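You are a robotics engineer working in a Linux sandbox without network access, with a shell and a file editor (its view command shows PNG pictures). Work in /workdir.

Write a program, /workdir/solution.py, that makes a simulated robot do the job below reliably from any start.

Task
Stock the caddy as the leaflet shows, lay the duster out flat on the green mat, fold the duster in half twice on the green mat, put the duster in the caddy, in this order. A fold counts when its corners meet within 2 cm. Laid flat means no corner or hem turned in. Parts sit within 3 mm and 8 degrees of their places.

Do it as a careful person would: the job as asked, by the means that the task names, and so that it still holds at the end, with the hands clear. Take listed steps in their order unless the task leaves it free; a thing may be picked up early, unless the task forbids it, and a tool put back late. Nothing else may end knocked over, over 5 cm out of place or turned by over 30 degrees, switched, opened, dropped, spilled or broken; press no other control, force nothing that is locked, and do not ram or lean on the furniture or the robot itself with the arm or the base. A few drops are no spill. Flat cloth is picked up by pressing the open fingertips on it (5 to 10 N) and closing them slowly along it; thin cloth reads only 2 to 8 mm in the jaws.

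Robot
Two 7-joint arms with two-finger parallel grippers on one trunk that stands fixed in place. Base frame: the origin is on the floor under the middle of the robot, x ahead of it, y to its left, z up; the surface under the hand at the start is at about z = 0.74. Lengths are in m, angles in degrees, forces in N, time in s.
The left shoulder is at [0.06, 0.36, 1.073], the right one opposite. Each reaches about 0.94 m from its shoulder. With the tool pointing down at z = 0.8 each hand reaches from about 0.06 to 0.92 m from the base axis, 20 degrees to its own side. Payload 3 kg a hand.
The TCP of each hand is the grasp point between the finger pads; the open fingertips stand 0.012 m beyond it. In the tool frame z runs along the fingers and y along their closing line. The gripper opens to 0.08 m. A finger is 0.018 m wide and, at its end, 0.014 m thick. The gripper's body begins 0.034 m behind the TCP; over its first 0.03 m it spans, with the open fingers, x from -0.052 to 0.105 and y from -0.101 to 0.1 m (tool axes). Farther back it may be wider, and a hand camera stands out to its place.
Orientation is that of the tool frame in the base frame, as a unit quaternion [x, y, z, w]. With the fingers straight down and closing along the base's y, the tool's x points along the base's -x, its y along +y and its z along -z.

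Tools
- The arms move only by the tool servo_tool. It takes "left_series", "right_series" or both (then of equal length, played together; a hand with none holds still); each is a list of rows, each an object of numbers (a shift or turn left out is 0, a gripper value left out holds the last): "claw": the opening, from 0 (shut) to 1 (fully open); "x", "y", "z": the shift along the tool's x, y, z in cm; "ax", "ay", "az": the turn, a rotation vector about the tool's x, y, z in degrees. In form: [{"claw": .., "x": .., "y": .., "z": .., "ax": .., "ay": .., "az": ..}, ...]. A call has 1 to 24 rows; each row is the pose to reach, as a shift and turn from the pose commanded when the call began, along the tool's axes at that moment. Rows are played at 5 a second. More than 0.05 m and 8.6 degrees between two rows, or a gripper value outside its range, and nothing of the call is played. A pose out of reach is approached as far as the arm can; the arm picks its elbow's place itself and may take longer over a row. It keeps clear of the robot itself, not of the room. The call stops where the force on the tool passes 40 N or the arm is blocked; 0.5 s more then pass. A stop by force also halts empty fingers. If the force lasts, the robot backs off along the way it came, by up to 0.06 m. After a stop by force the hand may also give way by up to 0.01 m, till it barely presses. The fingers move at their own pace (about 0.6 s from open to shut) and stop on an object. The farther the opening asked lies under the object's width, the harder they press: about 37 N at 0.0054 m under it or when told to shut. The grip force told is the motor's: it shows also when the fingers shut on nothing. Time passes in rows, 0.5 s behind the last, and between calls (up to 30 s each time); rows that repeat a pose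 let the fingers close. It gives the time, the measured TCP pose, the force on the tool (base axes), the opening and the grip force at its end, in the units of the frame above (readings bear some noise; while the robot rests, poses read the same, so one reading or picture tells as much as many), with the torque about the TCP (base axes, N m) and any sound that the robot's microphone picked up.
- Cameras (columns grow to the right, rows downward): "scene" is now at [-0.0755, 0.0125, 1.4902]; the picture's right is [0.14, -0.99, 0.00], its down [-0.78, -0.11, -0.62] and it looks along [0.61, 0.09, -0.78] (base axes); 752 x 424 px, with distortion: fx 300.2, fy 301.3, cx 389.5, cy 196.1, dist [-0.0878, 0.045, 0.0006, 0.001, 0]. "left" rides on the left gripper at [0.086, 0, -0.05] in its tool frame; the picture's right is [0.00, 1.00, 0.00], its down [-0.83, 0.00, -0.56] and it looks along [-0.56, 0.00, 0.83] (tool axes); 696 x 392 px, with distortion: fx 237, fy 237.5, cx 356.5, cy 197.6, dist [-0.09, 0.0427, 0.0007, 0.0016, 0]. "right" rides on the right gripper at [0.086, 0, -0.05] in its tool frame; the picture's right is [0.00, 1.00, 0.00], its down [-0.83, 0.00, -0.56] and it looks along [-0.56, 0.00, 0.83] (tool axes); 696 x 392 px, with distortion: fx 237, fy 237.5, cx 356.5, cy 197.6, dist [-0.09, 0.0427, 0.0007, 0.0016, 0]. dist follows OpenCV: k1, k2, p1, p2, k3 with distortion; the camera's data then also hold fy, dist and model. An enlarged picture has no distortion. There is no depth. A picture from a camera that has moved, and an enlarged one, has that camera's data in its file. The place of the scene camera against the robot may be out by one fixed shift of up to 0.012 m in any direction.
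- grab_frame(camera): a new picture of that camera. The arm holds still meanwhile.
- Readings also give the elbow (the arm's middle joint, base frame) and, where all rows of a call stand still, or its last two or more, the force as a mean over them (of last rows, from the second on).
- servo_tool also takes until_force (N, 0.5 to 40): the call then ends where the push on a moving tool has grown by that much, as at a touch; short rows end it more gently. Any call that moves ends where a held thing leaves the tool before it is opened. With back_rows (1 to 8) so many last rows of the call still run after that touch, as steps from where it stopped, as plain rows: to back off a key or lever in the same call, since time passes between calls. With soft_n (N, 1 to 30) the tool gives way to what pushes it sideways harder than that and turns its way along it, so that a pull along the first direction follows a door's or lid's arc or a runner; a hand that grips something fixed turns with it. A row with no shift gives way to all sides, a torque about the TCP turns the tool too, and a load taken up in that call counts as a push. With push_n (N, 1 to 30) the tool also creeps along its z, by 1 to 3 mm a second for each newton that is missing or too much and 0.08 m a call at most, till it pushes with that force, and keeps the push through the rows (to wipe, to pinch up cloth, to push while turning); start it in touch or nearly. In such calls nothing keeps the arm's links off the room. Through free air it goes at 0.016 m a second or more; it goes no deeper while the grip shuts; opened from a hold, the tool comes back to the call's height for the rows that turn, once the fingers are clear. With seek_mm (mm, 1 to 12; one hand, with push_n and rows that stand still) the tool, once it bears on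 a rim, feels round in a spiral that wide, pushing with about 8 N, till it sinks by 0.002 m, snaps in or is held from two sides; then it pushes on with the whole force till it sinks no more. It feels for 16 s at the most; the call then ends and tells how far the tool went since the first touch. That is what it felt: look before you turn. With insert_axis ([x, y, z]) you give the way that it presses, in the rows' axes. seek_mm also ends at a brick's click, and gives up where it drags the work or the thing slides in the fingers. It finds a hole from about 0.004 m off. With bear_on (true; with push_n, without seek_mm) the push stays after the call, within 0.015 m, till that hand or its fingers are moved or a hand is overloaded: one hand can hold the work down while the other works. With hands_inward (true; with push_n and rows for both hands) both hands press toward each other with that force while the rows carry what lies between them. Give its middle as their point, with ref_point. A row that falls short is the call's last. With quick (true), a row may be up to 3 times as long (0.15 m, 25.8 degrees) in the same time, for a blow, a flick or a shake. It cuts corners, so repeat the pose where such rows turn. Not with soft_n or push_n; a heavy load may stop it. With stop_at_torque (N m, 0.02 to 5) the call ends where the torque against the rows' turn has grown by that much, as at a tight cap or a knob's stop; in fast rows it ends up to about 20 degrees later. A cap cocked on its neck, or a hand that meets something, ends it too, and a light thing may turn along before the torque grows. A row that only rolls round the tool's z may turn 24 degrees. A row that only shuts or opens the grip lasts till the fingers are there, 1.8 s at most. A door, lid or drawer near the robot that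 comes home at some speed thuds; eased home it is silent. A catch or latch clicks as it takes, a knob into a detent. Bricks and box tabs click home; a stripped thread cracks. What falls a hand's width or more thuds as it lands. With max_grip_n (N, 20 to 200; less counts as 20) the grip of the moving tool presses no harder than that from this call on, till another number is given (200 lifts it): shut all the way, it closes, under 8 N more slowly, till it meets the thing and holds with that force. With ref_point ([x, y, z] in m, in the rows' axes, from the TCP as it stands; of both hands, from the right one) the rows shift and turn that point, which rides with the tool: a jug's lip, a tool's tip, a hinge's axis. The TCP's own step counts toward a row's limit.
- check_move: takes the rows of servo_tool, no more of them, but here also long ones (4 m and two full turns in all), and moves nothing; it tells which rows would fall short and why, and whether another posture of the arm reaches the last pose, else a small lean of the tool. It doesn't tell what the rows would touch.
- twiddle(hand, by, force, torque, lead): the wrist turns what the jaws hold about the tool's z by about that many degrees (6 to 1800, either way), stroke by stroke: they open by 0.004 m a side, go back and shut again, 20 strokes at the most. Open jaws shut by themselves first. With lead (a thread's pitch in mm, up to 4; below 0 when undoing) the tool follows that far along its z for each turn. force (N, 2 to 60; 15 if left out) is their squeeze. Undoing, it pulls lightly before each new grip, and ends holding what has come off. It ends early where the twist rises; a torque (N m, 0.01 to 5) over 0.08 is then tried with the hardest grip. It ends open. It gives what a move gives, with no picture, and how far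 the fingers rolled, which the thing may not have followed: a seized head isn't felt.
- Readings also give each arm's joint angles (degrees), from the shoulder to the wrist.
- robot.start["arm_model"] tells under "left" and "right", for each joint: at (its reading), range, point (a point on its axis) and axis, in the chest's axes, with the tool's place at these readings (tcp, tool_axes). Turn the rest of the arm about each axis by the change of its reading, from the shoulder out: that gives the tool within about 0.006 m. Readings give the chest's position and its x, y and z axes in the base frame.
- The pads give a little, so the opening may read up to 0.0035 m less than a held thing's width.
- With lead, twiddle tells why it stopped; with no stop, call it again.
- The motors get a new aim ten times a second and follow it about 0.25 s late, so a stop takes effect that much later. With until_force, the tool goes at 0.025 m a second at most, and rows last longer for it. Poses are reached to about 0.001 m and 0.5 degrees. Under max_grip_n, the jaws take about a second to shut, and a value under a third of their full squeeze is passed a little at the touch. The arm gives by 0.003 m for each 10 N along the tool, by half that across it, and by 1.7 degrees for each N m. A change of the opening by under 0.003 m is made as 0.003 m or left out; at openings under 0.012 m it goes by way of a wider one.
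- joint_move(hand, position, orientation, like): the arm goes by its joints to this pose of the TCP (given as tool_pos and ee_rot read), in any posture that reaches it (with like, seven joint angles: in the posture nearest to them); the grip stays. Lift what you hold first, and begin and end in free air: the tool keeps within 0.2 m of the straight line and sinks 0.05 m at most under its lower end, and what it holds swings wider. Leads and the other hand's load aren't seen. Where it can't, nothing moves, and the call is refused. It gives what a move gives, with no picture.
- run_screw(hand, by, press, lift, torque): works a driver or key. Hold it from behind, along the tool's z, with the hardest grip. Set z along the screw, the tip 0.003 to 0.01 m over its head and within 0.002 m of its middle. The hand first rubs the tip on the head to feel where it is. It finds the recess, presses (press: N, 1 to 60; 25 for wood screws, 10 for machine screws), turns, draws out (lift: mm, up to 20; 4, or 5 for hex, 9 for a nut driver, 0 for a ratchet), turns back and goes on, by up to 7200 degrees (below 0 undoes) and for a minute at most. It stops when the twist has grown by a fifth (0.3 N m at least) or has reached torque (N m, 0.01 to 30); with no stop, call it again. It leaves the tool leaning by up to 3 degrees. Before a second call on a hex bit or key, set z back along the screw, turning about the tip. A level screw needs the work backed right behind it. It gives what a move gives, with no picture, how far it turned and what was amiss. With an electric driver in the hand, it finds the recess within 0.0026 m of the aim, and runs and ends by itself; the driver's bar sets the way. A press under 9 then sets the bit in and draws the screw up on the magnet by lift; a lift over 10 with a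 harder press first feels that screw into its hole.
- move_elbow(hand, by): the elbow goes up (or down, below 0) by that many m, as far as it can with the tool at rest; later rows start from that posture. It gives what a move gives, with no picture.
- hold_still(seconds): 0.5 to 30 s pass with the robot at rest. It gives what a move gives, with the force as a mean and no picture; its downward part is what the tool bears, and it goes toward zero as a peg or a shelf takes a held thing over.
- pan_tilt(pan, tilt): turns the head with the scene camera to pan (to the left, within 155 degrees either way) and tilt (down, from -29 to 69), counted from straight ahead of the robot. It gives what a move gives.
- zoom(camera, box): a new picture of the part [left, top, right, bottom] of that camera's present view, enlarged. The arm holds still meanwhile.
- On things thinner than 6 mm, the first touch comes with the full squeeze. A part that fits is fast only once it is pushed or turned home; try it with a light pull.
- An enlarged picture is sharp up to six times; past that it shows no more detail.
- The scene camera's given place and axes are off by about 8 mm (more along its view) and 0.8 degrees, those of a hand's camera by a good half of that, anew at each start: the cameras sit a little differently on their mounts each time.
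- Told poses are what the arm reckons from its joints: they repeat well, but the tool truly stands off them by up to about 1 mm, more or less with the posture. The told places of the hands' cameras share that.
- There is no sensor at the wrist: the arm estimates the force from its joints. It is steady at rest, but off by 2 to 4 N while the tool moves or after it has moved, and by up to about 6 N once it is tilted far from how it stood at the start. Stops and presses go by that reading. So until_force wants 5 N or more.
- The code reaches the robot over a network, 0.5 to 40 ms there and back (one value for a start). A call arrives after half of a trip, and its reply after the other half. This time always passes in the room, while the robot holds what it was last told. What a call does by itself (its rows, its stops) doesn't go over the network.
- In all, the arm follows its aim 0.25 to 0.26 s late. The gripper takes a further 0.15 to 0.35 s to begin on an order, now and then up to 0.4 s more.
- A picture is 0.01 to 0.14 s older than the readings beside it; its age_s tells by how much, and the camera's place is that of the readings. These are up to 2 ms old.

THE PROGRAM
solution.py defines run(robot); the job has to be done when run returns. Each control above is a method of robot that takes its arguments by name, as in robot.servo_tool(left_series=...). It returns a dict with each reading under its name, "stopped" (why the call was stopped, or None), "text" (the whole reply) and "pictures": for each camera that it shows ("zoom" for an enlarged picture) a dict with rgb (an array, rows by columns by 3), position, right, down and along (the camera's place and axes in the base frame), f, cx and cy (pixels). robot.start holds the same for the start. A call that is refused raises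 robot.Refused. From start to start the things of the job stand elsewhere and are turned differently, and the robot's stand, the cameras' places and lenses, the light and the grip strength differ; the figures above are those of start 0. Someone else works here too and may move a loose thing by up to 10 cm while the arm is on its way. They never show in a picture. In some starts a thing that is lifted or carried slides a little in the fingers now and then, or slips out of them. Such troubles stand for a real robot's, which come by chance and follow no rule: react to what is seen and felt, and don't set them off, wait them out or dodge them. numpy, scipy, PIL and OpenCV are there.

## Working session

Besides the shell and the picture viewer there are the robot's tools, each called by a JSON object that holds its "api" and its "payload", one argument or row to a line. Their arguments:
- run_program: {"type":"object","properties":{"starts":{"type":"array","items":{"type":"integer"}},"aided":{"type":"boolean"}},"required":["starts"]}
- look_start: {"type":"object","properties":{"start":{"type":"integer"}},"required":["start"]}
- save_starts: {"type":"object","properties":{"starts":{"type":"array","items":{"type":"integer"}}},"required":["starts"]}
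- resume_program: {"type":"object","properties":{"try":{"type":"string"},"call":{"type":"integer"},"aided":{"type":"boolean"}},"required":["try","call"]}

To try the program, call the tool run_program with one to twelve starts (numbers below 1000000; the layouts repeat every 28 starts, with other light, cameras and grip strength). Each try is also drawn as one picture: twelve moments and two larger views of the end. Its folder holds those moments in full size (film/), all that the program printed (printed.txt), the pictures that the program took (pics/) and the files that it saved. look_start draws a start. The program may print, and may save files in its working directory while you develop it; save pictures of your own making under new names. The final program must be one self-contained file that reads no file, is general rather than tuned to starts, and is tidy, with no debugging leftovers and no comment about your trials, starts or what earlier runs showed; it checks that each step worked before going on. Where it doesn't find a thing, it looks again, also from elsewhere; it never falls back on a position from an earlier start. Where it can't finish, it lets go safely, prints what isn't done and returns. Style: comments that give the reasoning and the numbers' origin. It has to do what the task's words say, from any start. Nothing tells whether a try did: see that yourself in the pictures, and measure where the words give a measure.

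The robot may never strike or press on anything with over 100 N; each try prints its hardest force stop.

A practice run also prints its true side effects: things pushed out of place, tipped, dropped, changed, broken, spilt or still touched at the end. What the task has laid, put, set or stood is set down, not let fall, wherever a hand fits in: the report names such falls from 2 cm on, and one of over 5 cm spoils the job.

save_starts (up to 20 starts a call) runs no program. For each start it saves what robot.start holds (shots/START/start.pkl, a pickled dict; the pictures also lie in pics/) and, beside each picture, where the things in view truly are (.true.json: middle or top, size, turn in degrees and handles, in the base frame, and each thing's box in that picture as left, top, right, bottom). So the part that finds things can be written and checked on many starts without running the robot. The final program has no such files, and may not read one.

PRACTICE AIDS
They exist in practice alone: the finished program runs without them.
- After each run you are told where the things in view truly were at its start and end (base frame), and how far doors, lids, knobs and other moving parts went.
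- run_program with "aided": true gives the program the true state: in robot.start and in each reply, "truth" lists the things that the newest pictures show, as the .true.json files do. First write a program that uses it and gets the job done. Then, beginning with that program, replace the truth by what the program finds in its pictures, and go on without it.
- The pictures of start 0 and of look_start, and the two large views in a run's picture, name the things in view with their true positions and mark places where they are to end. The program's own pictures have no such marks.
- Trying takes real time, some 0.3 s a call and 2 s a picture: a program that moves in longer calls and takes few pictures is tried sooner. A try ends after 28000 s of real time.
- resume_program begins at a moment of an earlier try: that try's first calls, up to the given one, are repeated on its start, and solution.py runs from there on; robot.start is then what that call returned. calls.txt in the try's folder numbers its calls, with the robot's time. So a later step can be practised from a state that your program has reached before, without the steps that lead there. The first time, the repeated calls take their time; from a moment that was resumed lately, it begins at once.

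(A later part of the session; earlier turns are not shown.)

View /workdir/view/m.png

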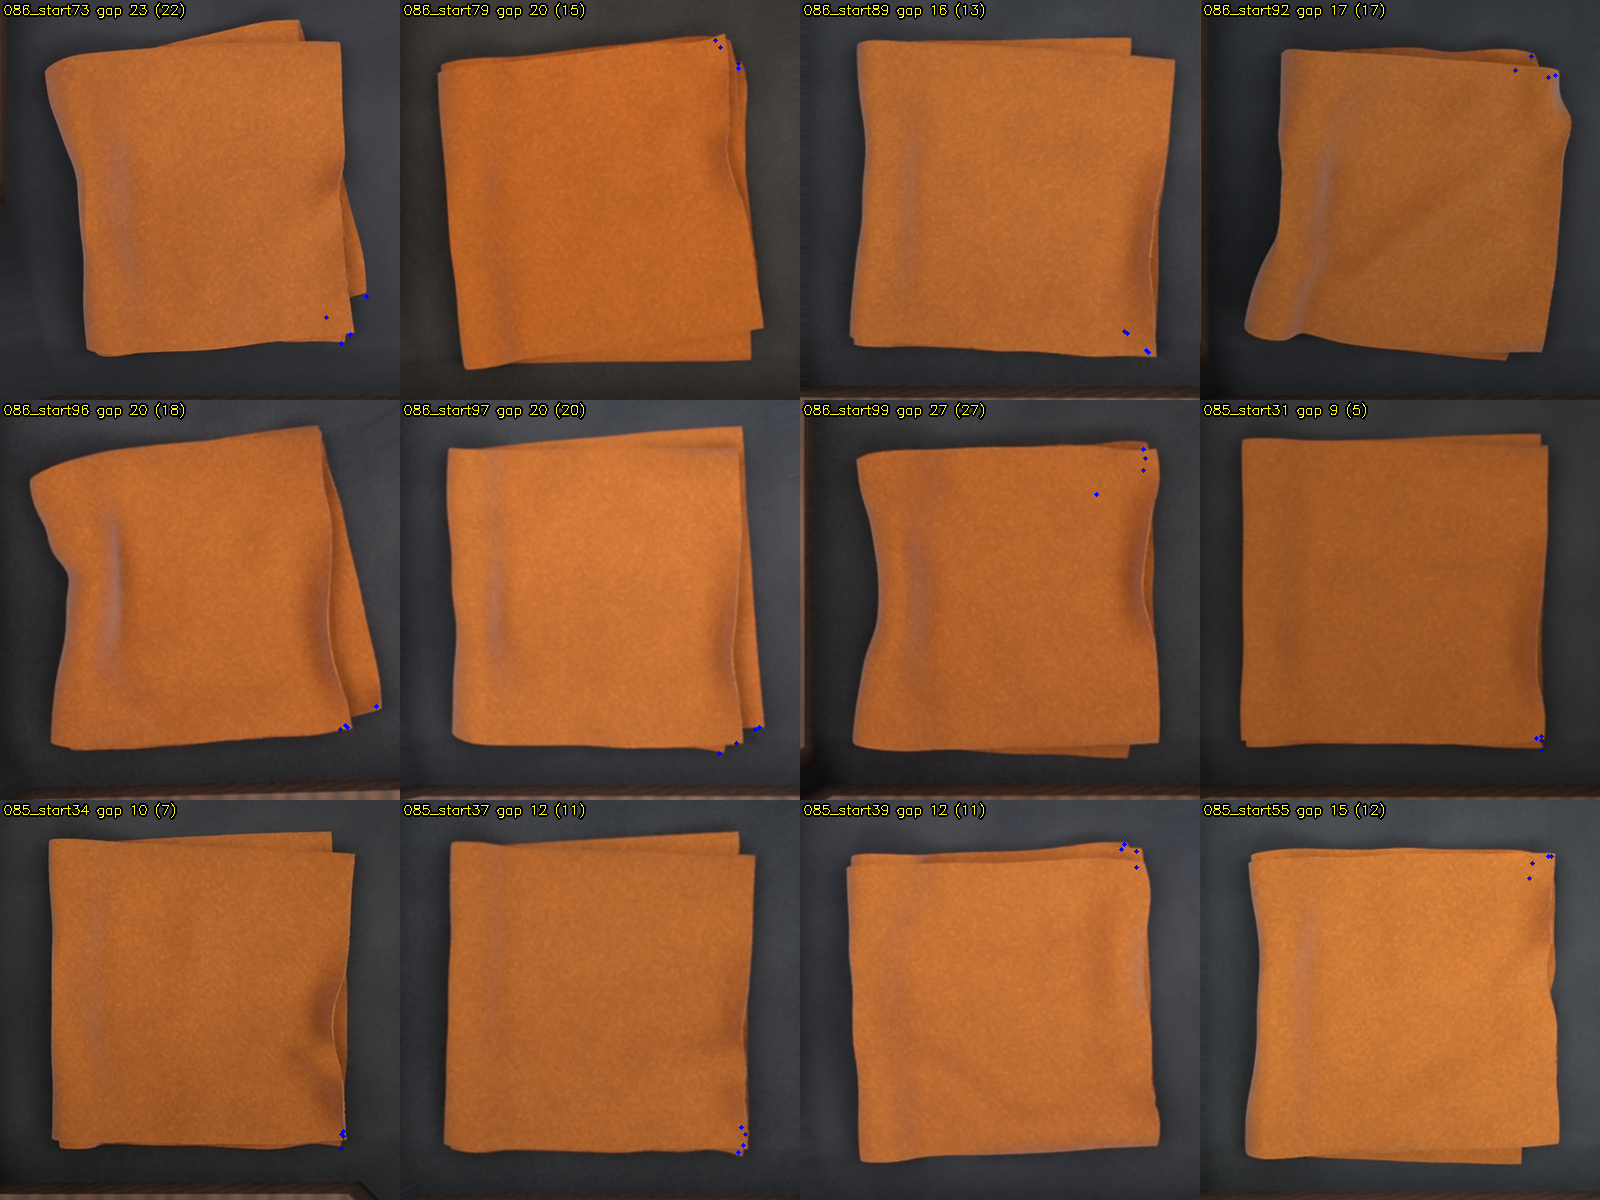

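```bash
cd /workdir; sed -n 228,252p src/65_duster.py; cat src/00_head.py; sed -n 150,359p src/30_arm.py
```

```text
        touched = rig.glide({hand: [low]}, 0.02, ease=1, until_force=8)
        if touched and "passed its limit" in touched:   # the other hand may have set that off
            touched = rig.glide({hand: [low]}, 0.02, ease=1, until_force=8)
        p, R = rig.pose(hand)
        p = p - (0.0025 if touched else SKIM - PRESS) * UP
        slide = at(grip.point - landing(grip), 0)
        shares = [(0, 0)] * 3 + [(k / 3, 0) for k in (1, 2, 3) if grip.edge] + [(1, min(k, 5) / 5) for k in range(1, 9)]
        rig.play({hand: [(p + slid * slide, R, (1 - shut) * grip.opening) for slid, shut in shares]})
        rig.set_opening([hand], 0, 3)
        rig.glide({hand: [(rig.pose(hand)[0] + 0.001 * UP, R)]}, ease=1)   # which takes the push off
        return self.has_cloth(hand)

    def take(self, grips, hands):
        """Bring the hands over their grips and pinch the duster. If it has been moved, they stay empty."""
        rig, low = self.rig, {}
        for grip, (hand, path, _) in zip(grips, hands):
            tilt = 1.5 * grip.edge   # so that the finger on the mat and the one on the cloth press alike
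            rise = (grip.opening / 2 + 0.014) * math.sin(math.radians(tilt))
            if (np.abs(path[0][0][:2]) > MAT_HALF + 0.01).any():
                rise += FELT * self.stocking.caddy.in_tray(path[0][0]) - MAT_TOP
            low[hand] = path[0][0] + rise * UP, spin(-tilt, at(leftward(grip.inward), 0)) @ path[0][1]
        # Each hand comes in by itself, well apart from the other; the last stretch they go together.
        middle = np.mean([p for p, _ in low.values()], 0)
        for grip, (hand, _, posture) in list(zip(grips, hands)) * 2:
            goal = at(low[hand][0] + (0.04 * unit(low[hand][0] - middle) if len(grips) == 2 else 0), HOVER), low[hand][1]
"""Stock the guitar care caddy, then lay out, fold and stow the duster.

Everything is worked out in the table's frame: its origin lies on the table top under the middle
of the green mat, x points away from the robot, y towards the caddy and z up. Lengths are in m and
angles in degrees, except that joint angles are in radians.
"""
import itertools
import math
from collections import namedtuple

import cv2
import numpy as np
from scipy import ndimage
from scipy.optimize import least_squares
from scipy.spatial.transform import Rotation, Slerp

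HANDS = ("left", "right")
UP = np.array([0.0, 0.0, 1.0])

# From the robot's description.
TABLE_HEIGHT = 0.74
FULL_OPENING = 0.08
TIP = 0.012                                   # the fingertips stand this far beyond the TCP
CAMERA = np.array([0.086, 0.0, -0.05])        # a hand's camera in the tool frame
ROW_SHIFT, ROW_TURN, ROWS = 0.045, 7.8, 24    # a little under the limits of servo_tool

# Sizes of the things of the job, measured in close pictures and by touch.
MAT_HALF = np.array([0.16, 0.17])
MAT_TOP = 0.002
TABLE = np.array([[-0.18, -0.185], [0.47, 0.515]])   # its near right corner and its far left one
RIM = 0.03                                    # height of the caddy
FELT = 0.006                                  # height of the caddy's floor
CADDY_HALF = np.array([0.128, 0.105])
SIDE = 0.25                                   # the duster is a square


class Unfinished(Exception):
    """A step of the job can't be done."""


# Colours relative to the grey of the table under the same light.
WHITE, BLACK, GRAPHITE = (1.2, 1.15, 1.1), (0.27, 0.26, 0.26), (0.42, 0.42, 0.43)
YELLOW, BRASS, RED, BLUE = (1.1, 0.85, 0.28), (0.8, 0.63, 0.3), (0.8, 0.3, 0.27), (0.33, 0.5, 0.8)
BLACK_TOP, WHITE_TOP = (BLACK, (0.48, 0.48, 0.48)), (WHITE, (1.6, 1.55, 1.5))
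RED_TOP, BLUE_TOP = (RED, (1.3, 0.68, 0.64)), (BLUE, (0.6, 0.85, 1.25))
BORE = (0.19, 0.11, 0.03), (0.2, 0.17, 0.11), (0.6, 0.6, 0.6)

# The parts in the leaflet's order, which fills the row of holes from left to right. `hole` is the
# place along that row, `grip` the TCP's height over the part's foot, `top` the colours of its upper
# end, and `sections` its body and cap as (from height, to height, half width, colour). Two parts have
# no cap to tell their top by, but a dark `mark` at that height.
Part = namedtuple("Part", "name hole grip square top sections mark", defaults=(None,))
PARTS = [
    Part("guitar polish bottle", 0.0820, 0.063, False, BLACK_TOP, [(0, 0.063, 0.016, WHITE), (0.0713, 0.090, 0.0098, BLACK)]),
    Part("fret oil bottle", 0.0408, 0.052, False, BLACK_TOP, [(0, 0.052, 0.013, YELLOW), (0.0584, 0.074, 0.008, BLACK)]),
    Part("string wax stick", 0.0064, 0.058, False, RED_TOP, [(0, 0.068, 0.009, RED)], 0.047),
    Part("soundhole humidifier", -0.0253, 0.060, True, BLUE_TOP, [(0, 0.074, 0.0105, BLUE)], 0.058),
    Part("brass slide", -0.0600, 0.052, False, BORE, [(0, 0.060, 0.012, BRASS)]),
    Part("graphite tube", -0.0917, 0.056, False, WHITE_TOP, [(0, 0.038, 0.0075, GRAPHITE), (0.0426, 0.054, 0.0047, WHITE)]),
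]
HOLE_ROW = 0.100                              # from the caddy's middle towards its far end
PLAY = 0.001                                  # a hole is this much wider than its part, each side


def girth(part):
    """Half the part's width."""
    return part.sections[0][2]


def stature(part):
    return part.sections[-1][1]

    def view(self, camera, picture):
        position = self.axes.T @ (picture["position"] - self.origin)
        axes = self.axes.T @ np.stack([picture[k] for k in ("right", "down", "along")], 1)
        if camera in HANDS:
            mount = self.mounts[camera]
            position, axes = position + axes @ mount[:3], axes @ Rotation.from_rotvec(mount[3:]).as_matrix()
        return View(camera, picture, position, axes, self.greys[camera], self.opening(camera) if camera in HANDS else 0)

    def look(self, camera):
        return self.view(camera, self.call("grab_frame", camera=camera)["pictures"][camera])

    def zoom(self, view, points):
        """An enlargement of the part of `view` that holds these points."""
        uv = view.pixels(np.reshape(points, (-1, 3)))[0]
        size = np.array(view.rgb.shape[1::-1])
        low = np.clip(uv.min(0), 0, size - 20)
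        box = np.r_[low, np.clip(uv.max(0), low + 20, size)]
        return self.view(view.camera, self.call("zoom", camera=view.camera, box=box.tolist())["pictures"]["zoom"])

    # Planning.

    def clearance(self, hand, q, opening, ignore=()):
        """For each posture, the smallest gap between this arm and the things in the room."""
        arm = self.arms[hand]
        tcp, tool = arm.forward(q)[:2]
        points = tcp[:, None] + np.r_[hand_points(opening), self.loads[hand]] @ tool.transpose(0, 2, 1)
        balls = arm.balls(q)[:, 8:-3]
        gap = np.full(len(q), 0.1)
        for name, solid in self.solids.items():
            if name not in ignore:
                gap = np.minimum(gap, (solid.distance(balls) - arm.RADII[8:-3]).min(1))
                near = solid.distance(tcp) < 0.2
                if near.any():
                    gap[near] = np.minimum(gap[near], solid.distance(points[near]).min(1))
        return gap

    def weigh(self, hand, paths, opening=FULL_OPENING, ignore=(), start=None, enough=np.inf):
        """Cost and postures of each path (a list of poses); a cost over 10 rules a path out, and
        one that is `enough` ends its reckoning.

        The cost rises to 5.5 as joints near their limits, and to 10 as a gap shrinks from 25 mm to nil."""
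        arm = self.arms[hand]
        P, R = (np.array([[pose[i] for pose in path] for path in paths]) for i in (0, 1))
        q = arm.guess(P[:, 0], R[:, 0]) if start is None else np.repeat(start, len(P), 0)
        postures, cost = [], np.zeros(len(P))
        for k in range(P.shape[1]):
            live, q = cost < enough, q.copy()
            if live.any():
                q[live], miss = arm.solve(P[live, k], R[live, k], q[live], 12 if k else 25)
                tight = np.maximum(0, 1 - self.clearance(hand, q[live], opening, ignore) / 0.025)
                cost[live] = np.maximum(cost[live], 5.5 * np.tanh(1.3 * arm.strain(q[live])) + 3000 * np.maximum(0, miss - 0.001) + 10 * tight ** 2)
            postures.append(q)
        return cost, np.stack(postures, 1)

    def effort(self, hand, q):
        """A small cost for how far the joints have to go to these postures."""
        return 0.2 * np.abs(q - self.joints(hand)).max(-1)

    # Moves.

    def play(self, tracks, **options):
        """Send rows of (position, axes, opening or None) for one hand or both; None unless stopped."""
        for first in range(0, max(map(len, tracks.values())), ROWS):
            series = {}
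            for hand, track in tracks.items():
                p0, R0 = self.pose(hand)
                if length(track[first][0] - p0) > 0.049 or angle_between(track[first][1], R0) > 8.4:
                    return "the %s arm has fallen short" % hand
                series[hand + "_series"] = rows = []
                for p, R, opening in track[first:first + ROWS]:
                    step = np.r_[100 * R0.T @ (p - p0), Rotation.from_matrix(R0.T @ R).as_rotvec(degrees=True)]
                    rows.append(dict(zip(("x", "y", "z", "ax", "ay", "az"), step.tolist())))
                    if opening is not None:
                        rows[-1]["claw"] = float(np.clip(opening / FULL_OPENING, 0, 1))
            stopped = self.call("servo_tool", **series, **options)["stopped"]
            if stopped:
                return stopped
        return None

    def glide(self, paths, speed=0.2, opening=None, ease=2, rest=0, **options):
        """Go through the poses of each hand's path in step, gathering speed over `ease` rows."""
        paths = {hand: [self.pose(hand)] + list(path) for hand, path in paths.items()}
        spans = np.max([[max(length(b[0] - a[0]) / min(speed / 5, ROW_SHIFT), angle_between(a[1], b[1]) / ROW_TURN, 1e-3)
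                         for a, b in zip(path, path[1:])] for path in paths.values()], 0)
        marks = np.r_[0, np.cumsum(spans)]
        count = math.ceil(marks[-1]) + 2 * (ease - 1)
        pace = np.minimum(ease, np.minimum(np.arange(1, count + 1), np.arange(count, 0, -1)))
        times = np.minimum(np.cumsum(pace) / pace.sum(), 1) * marks[-1]
        times = np.r_[times, [marks[-1]] * rest]
        tracks = {}
        for hand, path in paths.items():
            positions = np.stack([np.interp(times, marks, [p[i] for p, _ in path]) for i in range(3)], 1)
            axes = Slerp(marks, Rotation.from_matrix([R for _, R in path]))(times).as_matrix()
            tracks[hand] = [(p, R, opening) for p, R in zip(positions, axes)]
        return self.play(tracks, **options)

    def route(self, hand, goal, posture, opening):
        """Poses that lead to the goal over everything in the way, and their smallest gap.

        The hand rises, crosses as the joints would (which keeps the wrist's roll in range and the
        hand off its own shoulder) and comes down. The lowest crossing with room to spare is taken;
        if there is none, as along the wall, the hand is drawn in towards its shoulder on the way.
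        With a load, which may slip, it keeps low rather than straight, and makes do with less room."""
        arm, (p, R), least, best = self.arms[hand], self.pose(hand), np.inf, None
        others = self.arms[other(hand)].balls(self.joints(other(hand)))
        ways, room = itertools.product((0, 0.08, 0.16), (0, 0.03, 0.06, 0.1, 0.14, 0.19, 0.24, 0.3, 0.36)), 0.025
        if len(self.loads[hand]):
            ways, room = ((pull, height) for height in np.arange(0.1, 0.27, 0.02) for pull in (0, 0.03, 0.07, 0.12)), 0.008
        for pull, height in ways:
            ends = np.array([at(p, max(p[2], height)), at(goal[0], max(goal[0][2], height))])
            q = arm.solve(ends, np.array([R, goal[1]]), np.r_[self.joints(hand), posture[None]])[0]
            share = np.linspace(0, 1, 13)[:, None]
            q = q[0] + (q[1] - q[0]) * share
            tcp, tool = arm.forward(q)[:2]
            tcp += pull * np.minimum(1, 4 * np.minimum(share, 1 - share)) * unit(arm.shoulder - ends.mean(0))
            tcp[:, 2] = ends[0, 2] + (ends[1, 2] - ends[0, 2]) * share[:, 0]
            q, miss = arm.solve(tcp, tool, q, 6)
            gaps = np.minimum(self.clearance(hand, q, opening), arms_apart(arm.balls(q), others)[1])
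            gaps -= 3 * miss
            want = length(np.maximum(0, room - gaps))
            if want < least - 0.002:
                least, best = want, (list(zip(tcp, tool)) + [goal], gaps.min())
            if not want:
                break
        return best

    def travel(self, hand, goal, posture=None, opening=None, speed=0.22, alone=True):
        """Bring the tool to the goal through free air. The other arm makes way: at once if this one
        is to work alone, and else if it has to."""
        if posture is None:
            posture = self.weigh(hand, [[goal]])[1][0, 0]
        for attempt in range(3):
            span = max(self.opening(hand), opening or 0)
            path, gap = self.route(hand, goal, posture, span)
            if (alone or gap < 0.015 or attempt) and not self.parked(other(hand)) and not len(self.loads[other(hand)]):
                self.park(other(hand))
                path = self.route(hand, goal, posture, span)[0]
            if "left the tool" in (self.glide({hand: path}, speed, opening) or ""):
                return False
            if self.reached(hand, goal):
                return True
        return False

    def reached(self, hand, goal, within=0.005):
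        p, R = self.pose(hand)
        return length(p - goal[0]) < within and angle_between(R, goal[1]) < 3

    def parking(self, hand):
        """A pose out to the arm's own side, higher than the leaflets, the tallest things about, and
        far enough out for the upper arm to lean forward: upright, the shoulder's joints may swap roles."""
        swing = heading(self.axes[0]) + (60 if hand == "left" else -60)
        return at(self.arms[hand].shoulder[:2] + 0.62 * way(swing), 0.32), downward(swing + 180)

    def parked(self, hand):
        return length(self.pose(hand)[0] - self.parking(hand)[0]) < 0.03

    def park(self, hand):
        goal = self.parking(hand)
        for attempt in range(3):
            if self.parked(hand):
                break
            if attempt:
                # The robot stalls an arm that is too near the other one, till the hands part.
                (p, R), (q, S) = self.pose(hand), self.pose(other(hand))
                away = at(0.04 * unit((p - q)[:2]), 0.02)
                self.glide({hand: [(p + away, R)], other(hand): [(q + away * [-1, -1, 1], S)]}, 0.1)
            posture = self.weigh(hand, [[goal]])[1][0, 0]
            self.glide({hand: self.route(hand, goal, posture, self.opening(hand))[0]}, 0.22)
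            self.straighten(hand, 0.6)

    def straighten(self, hand, within):
        """Set the elbow upright again, as the plans have it, if it has wandered and there is room."""
        q = self.joints(hand)
        upright = self.weigh(hand, [[self.pose(hand)]])[1][0]
        between = q + (upright - q) * np.linspace(0, 1, 9)[:, None]
        if np.abs(upright - q).max() > within and self.clearance(hand, between, self.opening(hand)).min() > 0.04:
            self.call("joint_move", hand=hand, position=self.last[hand + "_tool_pos"], orientation=self.last[hand + "_ee_rot"],
                      like=np.degrees(upright[0]).tolist())

    def set_opening(self, hands, opening, rows=4):
        """The fingers begin up to 0.75 s late, so the pose is repeated till they are there."""
        rows = [{"claw": float(opening / FULL_OPENING)}] * rows
        return self.call("servo_tool", **{hand + "_series": rows for hand in hands})["stopped"]


def vantage(target, distance, side, lean):
    """The tool's pose from which its camera has the target in the middle of its free field.

    That field runs from the picture's top (-6 degrees off the tool's z) to the fingers (50)."""
    R = downward(side, lean)
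    sight = R @ [-math.sin(math.radians(22)), 0, math.cos(math.radians(22))]
    return np.asarray(target) - distance * sight - R @ CAMERA, R


def look_from(rig, hands, target, distance, sides=range(0, 360, 15), leans=(22, 10, 0), opening=None):
    """Look at the target from the first of the leans that comes easily to one of these hands."""
    options = []
    for hand in hands:
        poses = [vantage(target, distance, side, lean) for lean in leans for side in sides]
        cost, q = rig.weigh(hand, [[pose] for pose in poses])
        cost += rig.effort(hand, q[:, 0]) + 0.8 * np.repeat(np.arange(len(leans)), len(sides))
        i = np.argmin(cost)
        options.append((cost[i], hand, poses[i], q[i, 0]))
    _, hand, pose, posture = min(options, key=lambda option: option[0])
    rig.park(other(hand))
    rig.travel(hand, pose, posture, opening=opening)
    rig.straighten(hand, 0.6)
    return rig.look(hand)
```

```bash
cd /workdir; for d in runs/086_start* runs/085_start{38,42}; do echo == $d; awk '/^FOLD1 [0-9]/{f=1} f&&/(plan fold|take True|FOLD1|LOOK area)/{print} /^FOLD2/{print; f=0}' $d/log.txt | cut -c1-170; done | head -130; grep -n "plan fold" -B3 -A6 dev/k0.py dev/s5.py | head -40
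```

```text
== runs/086_start73
FOLD1 325 [ 0.9775 -0.211 ]
        plan fold [(0, [0.2, 1.0], 0.1, -5.0), (1, [0.2, 1.0], 0.1, -1.2), (4, [-0.2, -1.0], 0.9, 2.7)]
 651.3 call 332 take True [('left', [12.0, 112.0], 'slide', 2.3)]
 662.8 call 339 LOOK area 0.268 mid [ -2. -53.] sides [134. 127. 127. 130.] short [7. 2. 1. 1.] real 1056
FOLD2 339 [0.2069 0.9784]
FOLD1 605 [-0.9828  0.1849]
        plan fold [(3, [0.2, 1.0], 7.9, -5.0), (4, [0.2, 1.0], 7.9, -1.3), (2, [-0.2, -1.0], 0.0, 8.2)]
1316.4 call 612 take True [('left', [20.0, -84.0], 'slide', 5.3)]
1329.0 call 619 LOOK area 0.241 mid [32. 87.] sides [127. 115. 132. 117.] short [0. 0. 9. 2.] real 1981
FOLD2 619 [-0.1893 -0.9819]
== runs/086_start74
FOLD1 340 [ 0.9929 -0.1188]
 708.6 call 354 take True [('left', [15.0, 104.0], 'tip', 2.2), ('right', [6.0, -90.0], 'tip', 2.0)]
 738.4 call 366 LOOK area 0.928 mid [ 33. -12.] sides [224. 255. 231. 258.] short [ 4.  1. 13.  6.] real 1182
 830.6 call 399 LOOK area 1.025 mid [ 50. -11.] sides [254. 249. 255. 256.] short [4. 4. 6. 6.] real 1294
 845.4 call 407 LOOK area 1.026 mid [ 16. -12.] sides [252. 249. 259. 256.] short [4. 2. 8. 7.] real 1312
 901.1 call 430 LOOK area 1.037 mid [ 17. -14.] sides [254. 250. 257. 257.] short [4. 1. 3. 5.] real 1364
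        plan fold [(12, [-1.0, 0.1], 0.0, -4.1), (14, [-1.0, 0.1], 0.0, -3.8), (13, [-1.0, 0.1], 0.0, -2.5)]
 944.5 call 448 take True [('left', [24.0, 90.0], 'tip', 2.0), ('right', [11.0, -117.0], 'tip', 2.0)]
 974.1 call 461 LOOK area 0.567 mid [ 27. -12.] sides [138. 259. 136. 265.] short [0. 7. 7. 9.] real 1462
FOLD1 461 [-0.998   0.0639]
1016.3 call 477 take True [('right', [67.0, -110.0], 'tip', 2.0), ('left', [60.0, 83.0], 'tip', 2.0)]
1050.9 call 491 LOOK area 0.814 mid [ 10. -19.] sides [215. 258. 185. 252.] short [2. 6. 4. 1.] real 1564
1083.8 call 505 take True [('right', [92.0, -101.0], 'slide', 9.5), ('left', [76.0, 87.0], 'slide', 2.0)]
1117.3 call 520 LOOK area 1.023 mid [ 19. -22.] sides [259. 252. 246. 258.] short [7. 3. 8. 1.] real 1644
1175.4 call 544 LOOK area 1.038 mid [ 19. -23.] sides [257. 253. 252. 258.] short [3. 2. 6. 0.] real 1687
        plan fold [(7, [1.0, -0.1], 0.0, -1.9), (6, [1.0, -0.1], 1.6, -3.5), (5, [1.0, -0.1], 1.1, -2.2)]
1208.6 call 557 take True [('right', [11.0, -126.0], 'tip', 5.3), ('left', [30.0, 82.0], 'tip', 2.0)]
1233.1 call 568 LOOK area 0.500 mid [ 37. -26.] sides [117. 255. 127. 262.] short [7. 7. 4. 1.] real 1773
FOLD1 568 [ 0.9958 -0.092 ]
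        plan fold [(0, [0.1, 1.0], 0.0, -4.9), (3, [-0.1, -1.0], 0.0, -1.3), (1, [0.1, 1.0], 0.0, -1.1)]
1261.6 call 579 take True [('right', [26.0, 74.0], 'slide', 2.5)]
1277.5 call 587 LOOK area 0.265 mid [ 37. -88.] sides [121. 129. 131. 137.] short [7. 7. 3. 2.] real 1822
FOLD2 587 [0.0793 0.9969]
== runs/086_start79
FOLD1 461 [0.9999 0.0147]
        plan fold [(0, [-0.0, 1.0], 0.0, -5.1), (1, [-0.0, 1.0], 0.0, -1.3), (3, [0.0, -1.0], 0.0, -1.0)]
1012.6 call 472 take True [('left', [15.0, 70.0], 'slide', 10.9)]
1024.4 call 479 LOOK area 0.271 mid [ 41. -99.] sides [134. 131. 130. 126.] short [ 3. 10.  1.  2.] real 1623
FOLD2 479 [-0.0274  0.9996]
FOLD1 716 [-0.9949 -0.1009]
        plan fold [(3, [-0.1, 1.0], 2.2, -5.5), (4, [-0.1, 1.0], 2.7, -1.8), (5, [-0.1, 1.0], 0.1, 3.2)]
1584.3 call 723 take True [('left', [40.0, 81.0], 'slide', 8.9)]
1596.3 call 730 LOOK area 0.271 mid [ 37. -84.] sides [136. 130. 129. 127.] short [2. 9. 4. 1.] real 2390
FOLD2 730 [-0.092   0.9958]
== runs/086_start85
FOLD1 554 [ 0.9706 -0.2406]
1245.5 call 567 take True [('left', [5.0, 103.0], 'tip', 2.5), ('right', [-38.0, -89.0], 'tip', 2.5)]
1274.3 call 580 LOOK area 0.508 mid [ 51. -12.] sides [184. 293. 180. 158.] short [20. 19. 24. 57.] real 1681
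1305.5 call 593 take True [('left', [-49.0, -14.0], 'slide', 1.8), ('right', [77.0, -118.0], 'slide', 1.8)]
1336.3 call 607 LOOK area 0.880 mid [-5.  9.] sides [257. 219. 250. 217.] short [ 0.  1.  8. 19.] real 1761
1407.2 call 633 LOOK area 0.884 mid [-5. 10.] sides [255. 222. 249. 218.] short [1. 1. 8. 6.] real 1811
1453.4 call 648 take True [('left', [-115.0, -46.0], 'slide', 8.6), ('right', [63.0, -98.0], 'slide', 2.9)]
1486.6 call 663 LOOK area 0.723 mid [ 29. -12.] sides [235. 244. 177. 210.] short [18.  6.  9.  4.] real 1937
1523.2 call 677 take True [('right', [89.0, -124.0], 'tip', 2.2), ('left', [125.0, 91.0], 'slide', 1.4)]
1552.5 call 690 LOOK area 0.924 mid [ 13. -27.] sides [239. 252. 221. 252.] short [7. 8. 7. 3.] real 2022
1608.0 call 713 LOOK area 0.853 mid [-31. -18.] sides [202. 248. 220. 254.] short [3. 9. 4. 1.] real 2079
== runs/086_start86
== runs/086_start88
FOLD1 405 [0.1264 0.992 ]
        plan fold [(3, [1.0, -0.1], 0.0, -2.7), (0, [-1.0, 0.1], 1.5, -3.4), (4, [1.0, -0.1], 0.0, 1.0)]
 876.9 call 412 take True [('right', [88.0, -22.0], 'slide', 10.3)]
 897.3 call 420 LOOK area 0.274 mid [-82.  22.] sides [134. 129. 134. 127.] short [2. 2. 1. 5.] real 1297
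FOLD2 420 [ 0.9916 -0.1295]
FOLD1 618 [0.1494 0.9888]
        plan fold [(0, [-1.0, 0.1], 0.0, -3.6), (3, [1.0, -0.1], 0.0, -2.9), (1, [-1.0, 0.1], 0.0, 0.1)]
1411.4 call 625 take True [('right', [-107.0, 26.0], 'slide', 2.4)]
1426.3 call 633 LOOK area 0.268 mid [61. 22.] sides [127. 133. 130. 129.] short [2. 5. 2. 1.] real 2018
FOLD2 633 [-0.989   0.1481]
== runs/086_start89
FOLD1 393 [ 0.9776 -0.2104]
        plan fold [(0, [0.2, 1.0], 0.1, -5.0), (1, [0.2, 1.0], 0.1, -1.3), (4, [-0.2, -1.0], 0.9, 2.5)]
 804.0 call 400 take True [('left', [19.0, 104.0], 'slide', 2.4)]
 815.7 call 407 LOOK area 0.271 mid [  4. -62.] sides [139. 135. 127. 123.] short [ 4. 14.  1.  2.] real 1209
FOLD2 407 [0.216  0.9764]
== runs/086_start91
FOLD1 381 [-0.9853  0.1709]
        plan fold [(1, [-0.2, -1.0], 1.7, 2.9), (3, [0.2, 1.0], 11.4, -4.7), (2, [-0.2, -1.0], 0.0, 7.9)]
 805.0 call 392 take True [('right', [15.0, -101.0], 'slide', 2.5)]
 816.0 call 399 LOOK area 0.271 mid [29. 66.] sides [129. 131. 133. 129.] short [1. 2. 6. 0.] real 1308
FOLD2 399 [-0.1904 -0.9817]
FOLD1 618 [-0.9648  0.2631]
        plan fold [(1, [-0.3, -1.0], 0.9, 2.7), (3, [0.3, 1.0], 8.6, -4.6), (4, [0.3, 1.0], 8.6, -0.8)]
1358.4 call 629 take True [('right', [7.0, -101.0], 'slide', 2.2)]
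1369.6 call 636 LOOK area 0.267 mid [32. 64.] sides [130. 130. 130. 128.] short [1. 3. 4. 0.] real 2083
FOLD2 636 [-0.2666 -0.9638]
== runs/086_start92
FOLD1 400 [-0.9863  0.1649]
        plan fold [(3, [0.2, 1.0], 5.7, -4.6), (1, [-0.2, -1.0], 0.7, 2.9), (0, [-0.2, -1.0], 5.1, -0.9)]
 838.4 call 411 take True [('right', [54.0, 93.0], 'slide', 2.4)]
 855.2 call 419 LOOK area 0.270 mid [  8. -67.] sides [132. 127. 129. 132.] short [9. 4. 2. 0.] real 1362
FOLD2 419 [0.1809 0.9835]
== runs/086_start96
FOLD1 712 [0.993  0.1182]
        plan fold [(0, [-0.1, 1.0], 0.1, -4.9), (1, [-0.1, 1.0], 0.1, -1.1), (3, [0.1, -1.0], 0.4, -0.8)]
1533.3 call 719 take True [('right', [-46.0, 83.0], 'slide', 2.4)]
1557.2 call 729 LOOK area 0.271 mid [ -5. -76.] sides [132. 126. 127. 136.] short [8. 1. 1. 1.] real 2341
FOLD2 729 [-0.1229  0.9924]
== runs/086_start97
FOLD1 408 [ 0.9885 -0.1514]
        plan fold [(0, [0.1, 1.0], 0.1, -5.0), (1, [0.1, 1.0], 0.1, -1.2), (3, [-0.1, -1.0], 3.2, -1.2)]
 864.6 call 419 take True [('left', [11.0, 90.0], 'slide', 8.6)]
 876.1 call 426 LOOK area 0.367 mid [  5. -45.] sides [143. 161. 144. 206.] short [ 6. 25.  1.  6.] real 1336
FOLD2 426 [0.1387 0.9903]
FOLD1 689 [ 0.989  -0.1476]
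        plan fold [(0, [0.1, 1.0], 0.1, -5.2), (1, [0.1, 1.0], 0.1, -1.4), (4, [-0.1, -1.0], 0.9, 2.6)]
1493.4 call 699 take True [('right', [17.0, 96.0], 'slide', 2.3)]
1520.6 call 709 LOOK area 0.275 mid [ 12. -66.] sides [136. 126. 129. 135.] short [11.  1.  0.  2.] real 2042
FOLD2 709 [0.1419 0.9899]
== runs/086_start99
FOLD1 408 [-0.9943  0.1064]
        plan fold [(3, [0.1, 1.0], 9.9, -4.8), (2, [-0.1, -1.0], 0.0, 8.0), (4, [0.1, 1.0], 9.9, -1.1)]
 844.2 call 415 take True [('left', [42.0, -82.0], 'slide', 2.3)]
 856.3 call 422 LOOK area 0.269 mid [39. 84.] sides [129. 129. 132. 130.] short [2. 2. 5. 3.] real 1282
FOLD2 422 [-0.109 -0.994]
FOLD1 775 [-0.9968 -0.0802]
        plan fold [(3, [-0.1, 1.0], 0.1, -4.8), (4, [-0.1, 1.0], 0.1, -1.0), (5, [-0.1, 1.0], 0.1, 4.0)]
1685.1 call 782 take True [('left', [50.0, 108.0], 'slide', 2.3)]
1696.9 call 789 LOOK area 0.269 mid [ 42. -58.] sides [133. 130. 128. 128.] short [1. 6. 2. 1.] real 2367
FOLD2 789 [-0.0701  0.9975]
== runs/085_start38
FOLD1 330 [-0.96  0.28]
 829.2 call 347 LOOK area 0.533 mid [16. 10.] sides [128. 260. 129. 257.] short [0. 3. 3. 0.] real 1127
FOLD1 ironed [-0.96  0.28]
        plan fold [(1, [-0.3, -1.0], 1.7, 2.8), (3, [0.3, 1.0], 9.2, -4.7), (2, [-0.3, -1.0], 0.0, 7.8)]
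 863.1 call 358 take True [('left', [7.0, -93.0], 'slide', 2.6)]
 880.0 call 366 LOOK area 0.265 mid [35. 73.] sides [129. 130. 128. 127.] short [1. 2. 2. 1.] real 1190
FOLD2 366 [-0.2879 -0.9577]
== runs/085_start42
dev/k0.py-40-_pf = Duster.fold
dev/k0.py-41-def pf(self, choices, *a):
dev/k0.py-42-    costs = self.rate([[stations(grip, steps) for grip, steps in moves] for moves, _, _ in choices])[0]
dev/k0.py:43:    log("        plan fold", [(int(i), choices[i][1][-1].round(1).tolist(), round(float(costs[i]), 1), round(float(choices[i][2]), 1)) for i in np.argsort(costs + [c[2] for c in choices])[:3]]); return _pf(self, choices, *a)
dev/k0.py-44-Duster.fold = pf
dev/k0.py-45-_lg = Duster.let_go
dev/k0.py-46-def lg(self, strokes, *a):
dev/k0.py-47-    log("        let go", "span %.3f" % length(self.rig.pose("left")[0] - self.rig.pose("right")[0]) if len(strokes) == 2 else "", [(h, round(self.rig.opening(h) * 1000, 1), (self.rig.pose(h)[0] * 1000).round().tolist()) for h in strokes]); return _lg(self, strokes, *a)
dev/k0.py-48-Duster.let_go = lg
dev/k0.py-49-_pinch = Duster.pinch
```

```bash
cd /workdir; sed -n '/RESULT put away False t 770/,$p' runs/086_start73/log.txt | grep -v "tips\|truth" | cut -c1-260 | head -60; for s in 86 79 74; do echo == $s; grep -B3 "passed its limit" runs/086_start$s/log.txt | grep -v "tips\|truth" | cut -c1-90,165-300; done
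```

```text
RESULT put away False t 770 moves 3
        plan 1 span 0.000->0.000 KITE cost 2.6 (45, [0.0, 0.0], 0.1) cpu 0.4
   call 393 servo_tool | stopped in row 4 (left hand): the force on the tool changed by as much as was asked; the commanded pose now lies on the row's line, as far along as th [('left', [9.0, 354.0, 27.0], [-2.0, -0.0, 2.0])]
        pinch left True w 2.7 z 26.8 F [-1. -1.  2.] open 44
 795.4 call 396 take True [('left', [9.0, 353.0], 'tip', 2.7)]
        let go  [('left', 2.7, [106.0, 106.0, 22.0])]
 829.8 call 410 LOOK area 0.250 mid [64. 78.] sides [133. 115. 125. 134.] short [ 5.  8. 10.  8.] real 1354
        plan 1 span 0.000->0.000 KITE cost 0.0 (45, [0.0, 0.0], 0.1) cpu 0.4
        pinch right True w 1.9 z 16.1 F [-0.  1.  1.] open 31
 848.0 call 418 take True [('right', [20.0, 32.0], 'slide', 1.9)]
        let go  [('right', 1.9, [106.0, 106.0, 20.0])]
 871.4 call 429 LOOK area 0.337 mid [ 6. 32.] sides [ 99. 228.  76. 234.] short [ 5.  0. 17.  5.] real 1436
        plan 1 span 0.000->0.000 KITE cost 0.0 (150, [0.0, 0.0], 0.0) cpu 0.3
        pinch left True w 1.5 z 16.2 F [-3. -1.  4.] open 31
 899.0 call 440 take True [('left', [-91.0, 12.0], 'slide', 1.5)]
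        let go  [('left', 1.5, [-130.0, 74.0, 21.0])]
 935.0 call 455 LOOK area 0.358 mid [-26.  27.] sides [274. 136. 205. 125.] short [ 5. 35. 13. 23.] real 1536
        plan 2 span 0.233->0.323 TRI cost 4.6 (270, [0.02, 0.0], 0.2) cpu 1.9
        pinch right True w 1.9 z 15.5 F [1. 1. 3.] open 31
        pinch left True w 1.5 z 16.5 F [-2. -1.  6.] open 31
 976.3 call 470 take True [('right', [95.0, -9.0], 'slide', 1.9), ('left', [-125.0, 68.0], 'slide', 1.5)]
   call 472 servo_tool | stopped in row 12 (left hand): the force on the tool changed by as much as was asked; the commanded pose now lies on the row's line, as far along as t [('left', [-116.0, 152.0, 312.0], [2.0, -0.0, -0.0]), ('right', [155.0, 153.0, 309.0
        let go span 0.271 [('right', 1.9, [156.0, -87.0, 20.0]), ('left', 1.5, [-114.0, -87.0, 20.0])]
1005.9 call 482 LOOK area 0.411 mid [ 23. -76.] sides [248. 133. 274.  96.] short [ 5. 22.  7. 21.] real 1646
        peel
1030.5 call 493 LOOK area 0.431 mid [ 29. -87.] sides [236. 167. 258. 117.] short [17. 30. 16. 24.] real 1668
        plan 2 span 0.189->0.323 SQUARE cost 4.0 (-12, [0.0, 0.009], 2.2) cpu 2.4
        pinch right True w 1.5 z 15.9 F [-1. -0.  0.] open 31
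        pinch left True w 1.9 z 16.5 F [-2. -2.  5.] open 31
1080.5 call 512 take True [('right', [-103.0, -83.0], 'slide', 1.5), ('left', [78.0, -30.0], 'slide', 1.9)]
   call 515 servo_tool | stopped in row 7 (left hand): the force on the tool changed by as much as was asked; the commanded pose now lies on the row's line, as far along as th [('left', [-150.0, 148.0, 310.0], [-1.0, -4.0, 1.0]), ('right', [-194.0, -57.0, 310.
        let go span 0.211 [('right', 1.5, [65.0, -114.0, 50.0]), ('left', 1.5, [109.0, 92.0, 48.0])]
1112.8 call 527 LOOK area 1.011 mid [ 3. 21.] sides [255. 251. 249. 253.] short [ 5.  3. 10.  6.] real 1769
        smooth
1140.8 call 539 LOOK area 1.022 mid [ 1. 21.] sides [256. 252. 250. 255.] short [ 5.  3. 10.  6.] real 1789
        iron
1210.0 call 566 LOOK area 1.034 mid [ 2. 19.] sides [258. 257. 249. 254.] short [4. 1. 9. 4.] real 1841
1220.9 call 573 LOOK area 1.039 mid [ 2. 18.] sides [257. 257. 252. 254.] short [ 4.  0. 10.  4.] real 1852
FLAT 573
        plan fold [(12, [-1.0, 0.2], 0.1, -3.9), (14, [-1.0, 0.2], 0.1, -3.6), (13, [-1.0, 0.2], 0.1, -2.3)]
        pinch left True w 1.9 z 15.8 F [-4.  2. 10.] open 44
   call 588 servo_tool | stopped in row 4 (left hand): the force on the tool passed its limit at 40 N (the readings are from after the stop); the commanded pose is now the mea [('right', [-17.0, -84.0, 18.0], [-2.0, 2.0, 0.0])]
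        pinch right True w 1.9 z 15.0 F [-2.  1.  2.] open 44
1266.1 call 592 take True [('left', [21.0, 122.0], 'tip', 1.9), ('right', [-17.0, -84.0], 'tip', 1.9)]
        let go span 0.211 [('left', 1.9, [0.0, 127.0, 49.0]), ('right', 1.9, [-40.0, -80.0, 49.0])]
1296.1 call 605 LOOK area 0.524 mid [19. 17.] sides [128. 253. 128. 260.] short [1. 2. 6. 2.] real 1934
FOLD1 605 [-0.9828  0.1849]
RESULT halved True [128. 253. 128. 260.]
        plan fold [(3, [0.2, 1.0], 7.9, -5.0), (4, [0.2, 1.0], 7.9, -1.3), (2, [-0.2, -1.0], 0.0, 8.2)]
        pinch left True w 5.3 z 16.2 F [-0. -1.  6.] open 36
1316.4 call 612 take True [('left', [20.0, -84.0], 'slide', 5.3)]
        let go  [('left', 2.3, [55.0, 101.0, 49.0])]
1329.0 call 619 LOOK area 0.241 mid [32. 87.] sides [127. 115. 132. 117.] short [0. 0. 9. 2.] real 1981
FOLD2 619 [-0.1893 -0.9819]
RESULT fold2 gap 42 (42) (0,0,z3) (-2,2,z3) (-11,19,z28) (-1,42,z7) area 0.241 [127, 115, 132, 117] [0, 0, 9, 2]
1361.1 call 633 LOOK area 0.277 mid [31. 95.] sides [130. 133. 129. 135.] short [0. 2. 1. 3.] real 2020
RESULT   pat gap 22 (22) (0,0,z3) (-3,1,z3) (-3,-20,z6) (0,-15,z18) area 0.277 [130, 133, 129, 135] [0, 2, 1, 3]
        plan 1 span 0.000->0.000 KITE cost 0.1 (150, [0.0, 0.0], 0.0) cpu 0.5
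        pinch right True w 1.9 z 16.7 F [-4.  1.  5.] open 44
1374.5 call 640 take True [('right', [4.0, 139.0], 'tip', 1.9)]
== 86
 363.4 call 206 LOOK area 0.431 mid [24.  8.] sides [208. 361. 186.  64.] short [ 0. 14. 3
        peel
   call 212 servo_tool | stopped in row 10 (left hand): the force on the tool passed its l now the me [('left', [17.0, 18.0, 16.0], [-1.0, -1.0, 1.0])]
--
        plan 2 span 0.190->0.323 SQUARE cost 4.3 (0, [0.027, -0.009], 4.2) cpu 2.0
        pinch right True w 1.4 z 15.7 F [-2.  1.  4.] open 31
   call 230 servo_tool | stopped in row 3 (left hand): the force on the tool passed its linow the mea [('left', [-25.0, 64.0, 16.0], [-2.0, -1.0, 1.0])]
--
        plan 2 span 0.174->0.186 SQUARE cost 2.8 (0, [0.027, -0.009], 4.2) cpu 1.1
   call 293 servo_tool | stopped in row 7 (left hand): the force on the tool passed its linow the mea [('left', [-66.0, 134.0, 15.0], [-2.0, -0.0, 2.0])]
--
        plan 2 span 0.207->0.323 SQUARE cost 5.8 (0, [0.027, 0.018], 3.8) cpu 2.5
   call 444 servo_tool | stopped in row 7 (left hand): the force on the tool passed its linow the mea [('left', [-83.0, 141.0, 16.0], [-0.0, -2.0, 0.0])]
== 79
FLAT 436
        plan fold [(7, [1.0, 0.0], 1.2, -1.9), (12, [-1.0, -0.0], 0.0, -0.2), (11, [-1.0, 
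        pinch right True w 1.9 z 15.8 F [-0. -0.  2.] open 44
   call 450 servo_tool | stopped in row 3 (left hand): the force on the tool passed its linow the mea [('left', [20.0, 72.0, 16.0], [0.0, -1.0, 2.0])]
--
        plan 1 span 0.000->0.000 KITE cost 0.1 (225, [0.0, 0.0], 0.1) cpu 0.4
   call 512 servo_tool | stopped in row 8 (left hand): the force on the tool passed its linow the mea [('left', [-53.0, 24.0, 16.0], [1.0, -1.0, 7.0])]
--
        plan 2 span 0.299->0.323 TRI cost 5.0 (45, [0.06, -0.04], 2.5) cpu 0.9
        pinch right True w 1.3 z 15.8 F [-2. -1.  6.] open 31
   call 557 servo_tool | stopped in row 7 (left hand): the force on the tool passed its linow the mea [('left', [-23.0, 123.0, 16.0], [2.0, -1.0, 0.0])]
--
        plan 2 span 0.211->0.323 SQUARE cost 1.1 (180, [0.027, -0.036], 9.8) cpu 0.9
        pinch right True w 1.8 z 15.9 F [ 0. -0.  1.] open 31
   call 583 servo_tool | stopped in row 1 (left hand): the force on the tool passed its linow the mea [('left', [13.0, 134.0, 16.0], [-1.0, -2.0, 14.0])]
--
1400.9 call 650 LOOK area 1.018 mid [ 19. -22.] sides [252. 247. 255. 256.] short [4. 2. 4
        iron
   call 657 servo_tool | stopped in row 8 (left hand): the force on the tool passed its linow the mea [('left', [-84.0, -152.0, 16.0], [-0.0, 1.0, 3.0])]
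--
FLAT 688
        plan fold [(11, [-1.0, -0.1], 0.0, -0.6), (13, [-1.0, -0.1], 0.2, -0.2), (12, [-1.
   call 698 servo_tool | stopped in row 4 (left hand): the force on the tool passed its linow the mea [('left', [5.0, 81.0, 16.0], [2.0, -2.0, 3.0])]
== 74
FLAT 288
        plan fold [(7, [1.0, -0.1], 0.1, -2.2), (6, [1.0, -0.1], 3.5, -3.8), (12, [-1.0, 0
        pinch right True w 2.0 z 15.6 F [1. 2. 2.] open 44
   call 299 servo_tool | stopped in row 7 (left hand): the force on the tool passed its linow the mea [('left', [28.0, 111.0, 16.0], [1.0, 2.0, 0.0])]
--
        plan fold [(7, [1.0, -0.1], 0.1, -2.2), (6, [1.0, -0.1], 3.5, -3.8), (12, [-1.0, 0
        pinch right True w 2.2 z 15.5 F [-1.  1.  3.] open 44
   call 325 servo_tool | stopped in row 4 (left hand): the force on the tool passed its linow the mea [('left', [28.0, 112.0, 16.0], [1.0, 1.0, 3.0])]
--
FLAT 544
        plan fold [(7, [1.0, -0.1], 0.0, -1.9), (6, [1.0, -0.1], 1.6, -3.5), (5, [1.0, -0.
        pinch right True w 6.7 z 16.6 F [-0.  1.  6.] open 44
   call 555 servo_tool | stopped in row 11 (left hand): the force on the tool passed its l now the me [('left', [30.0, 81.0, 15.0], [-2.0, 0.0, 9.0])]
```

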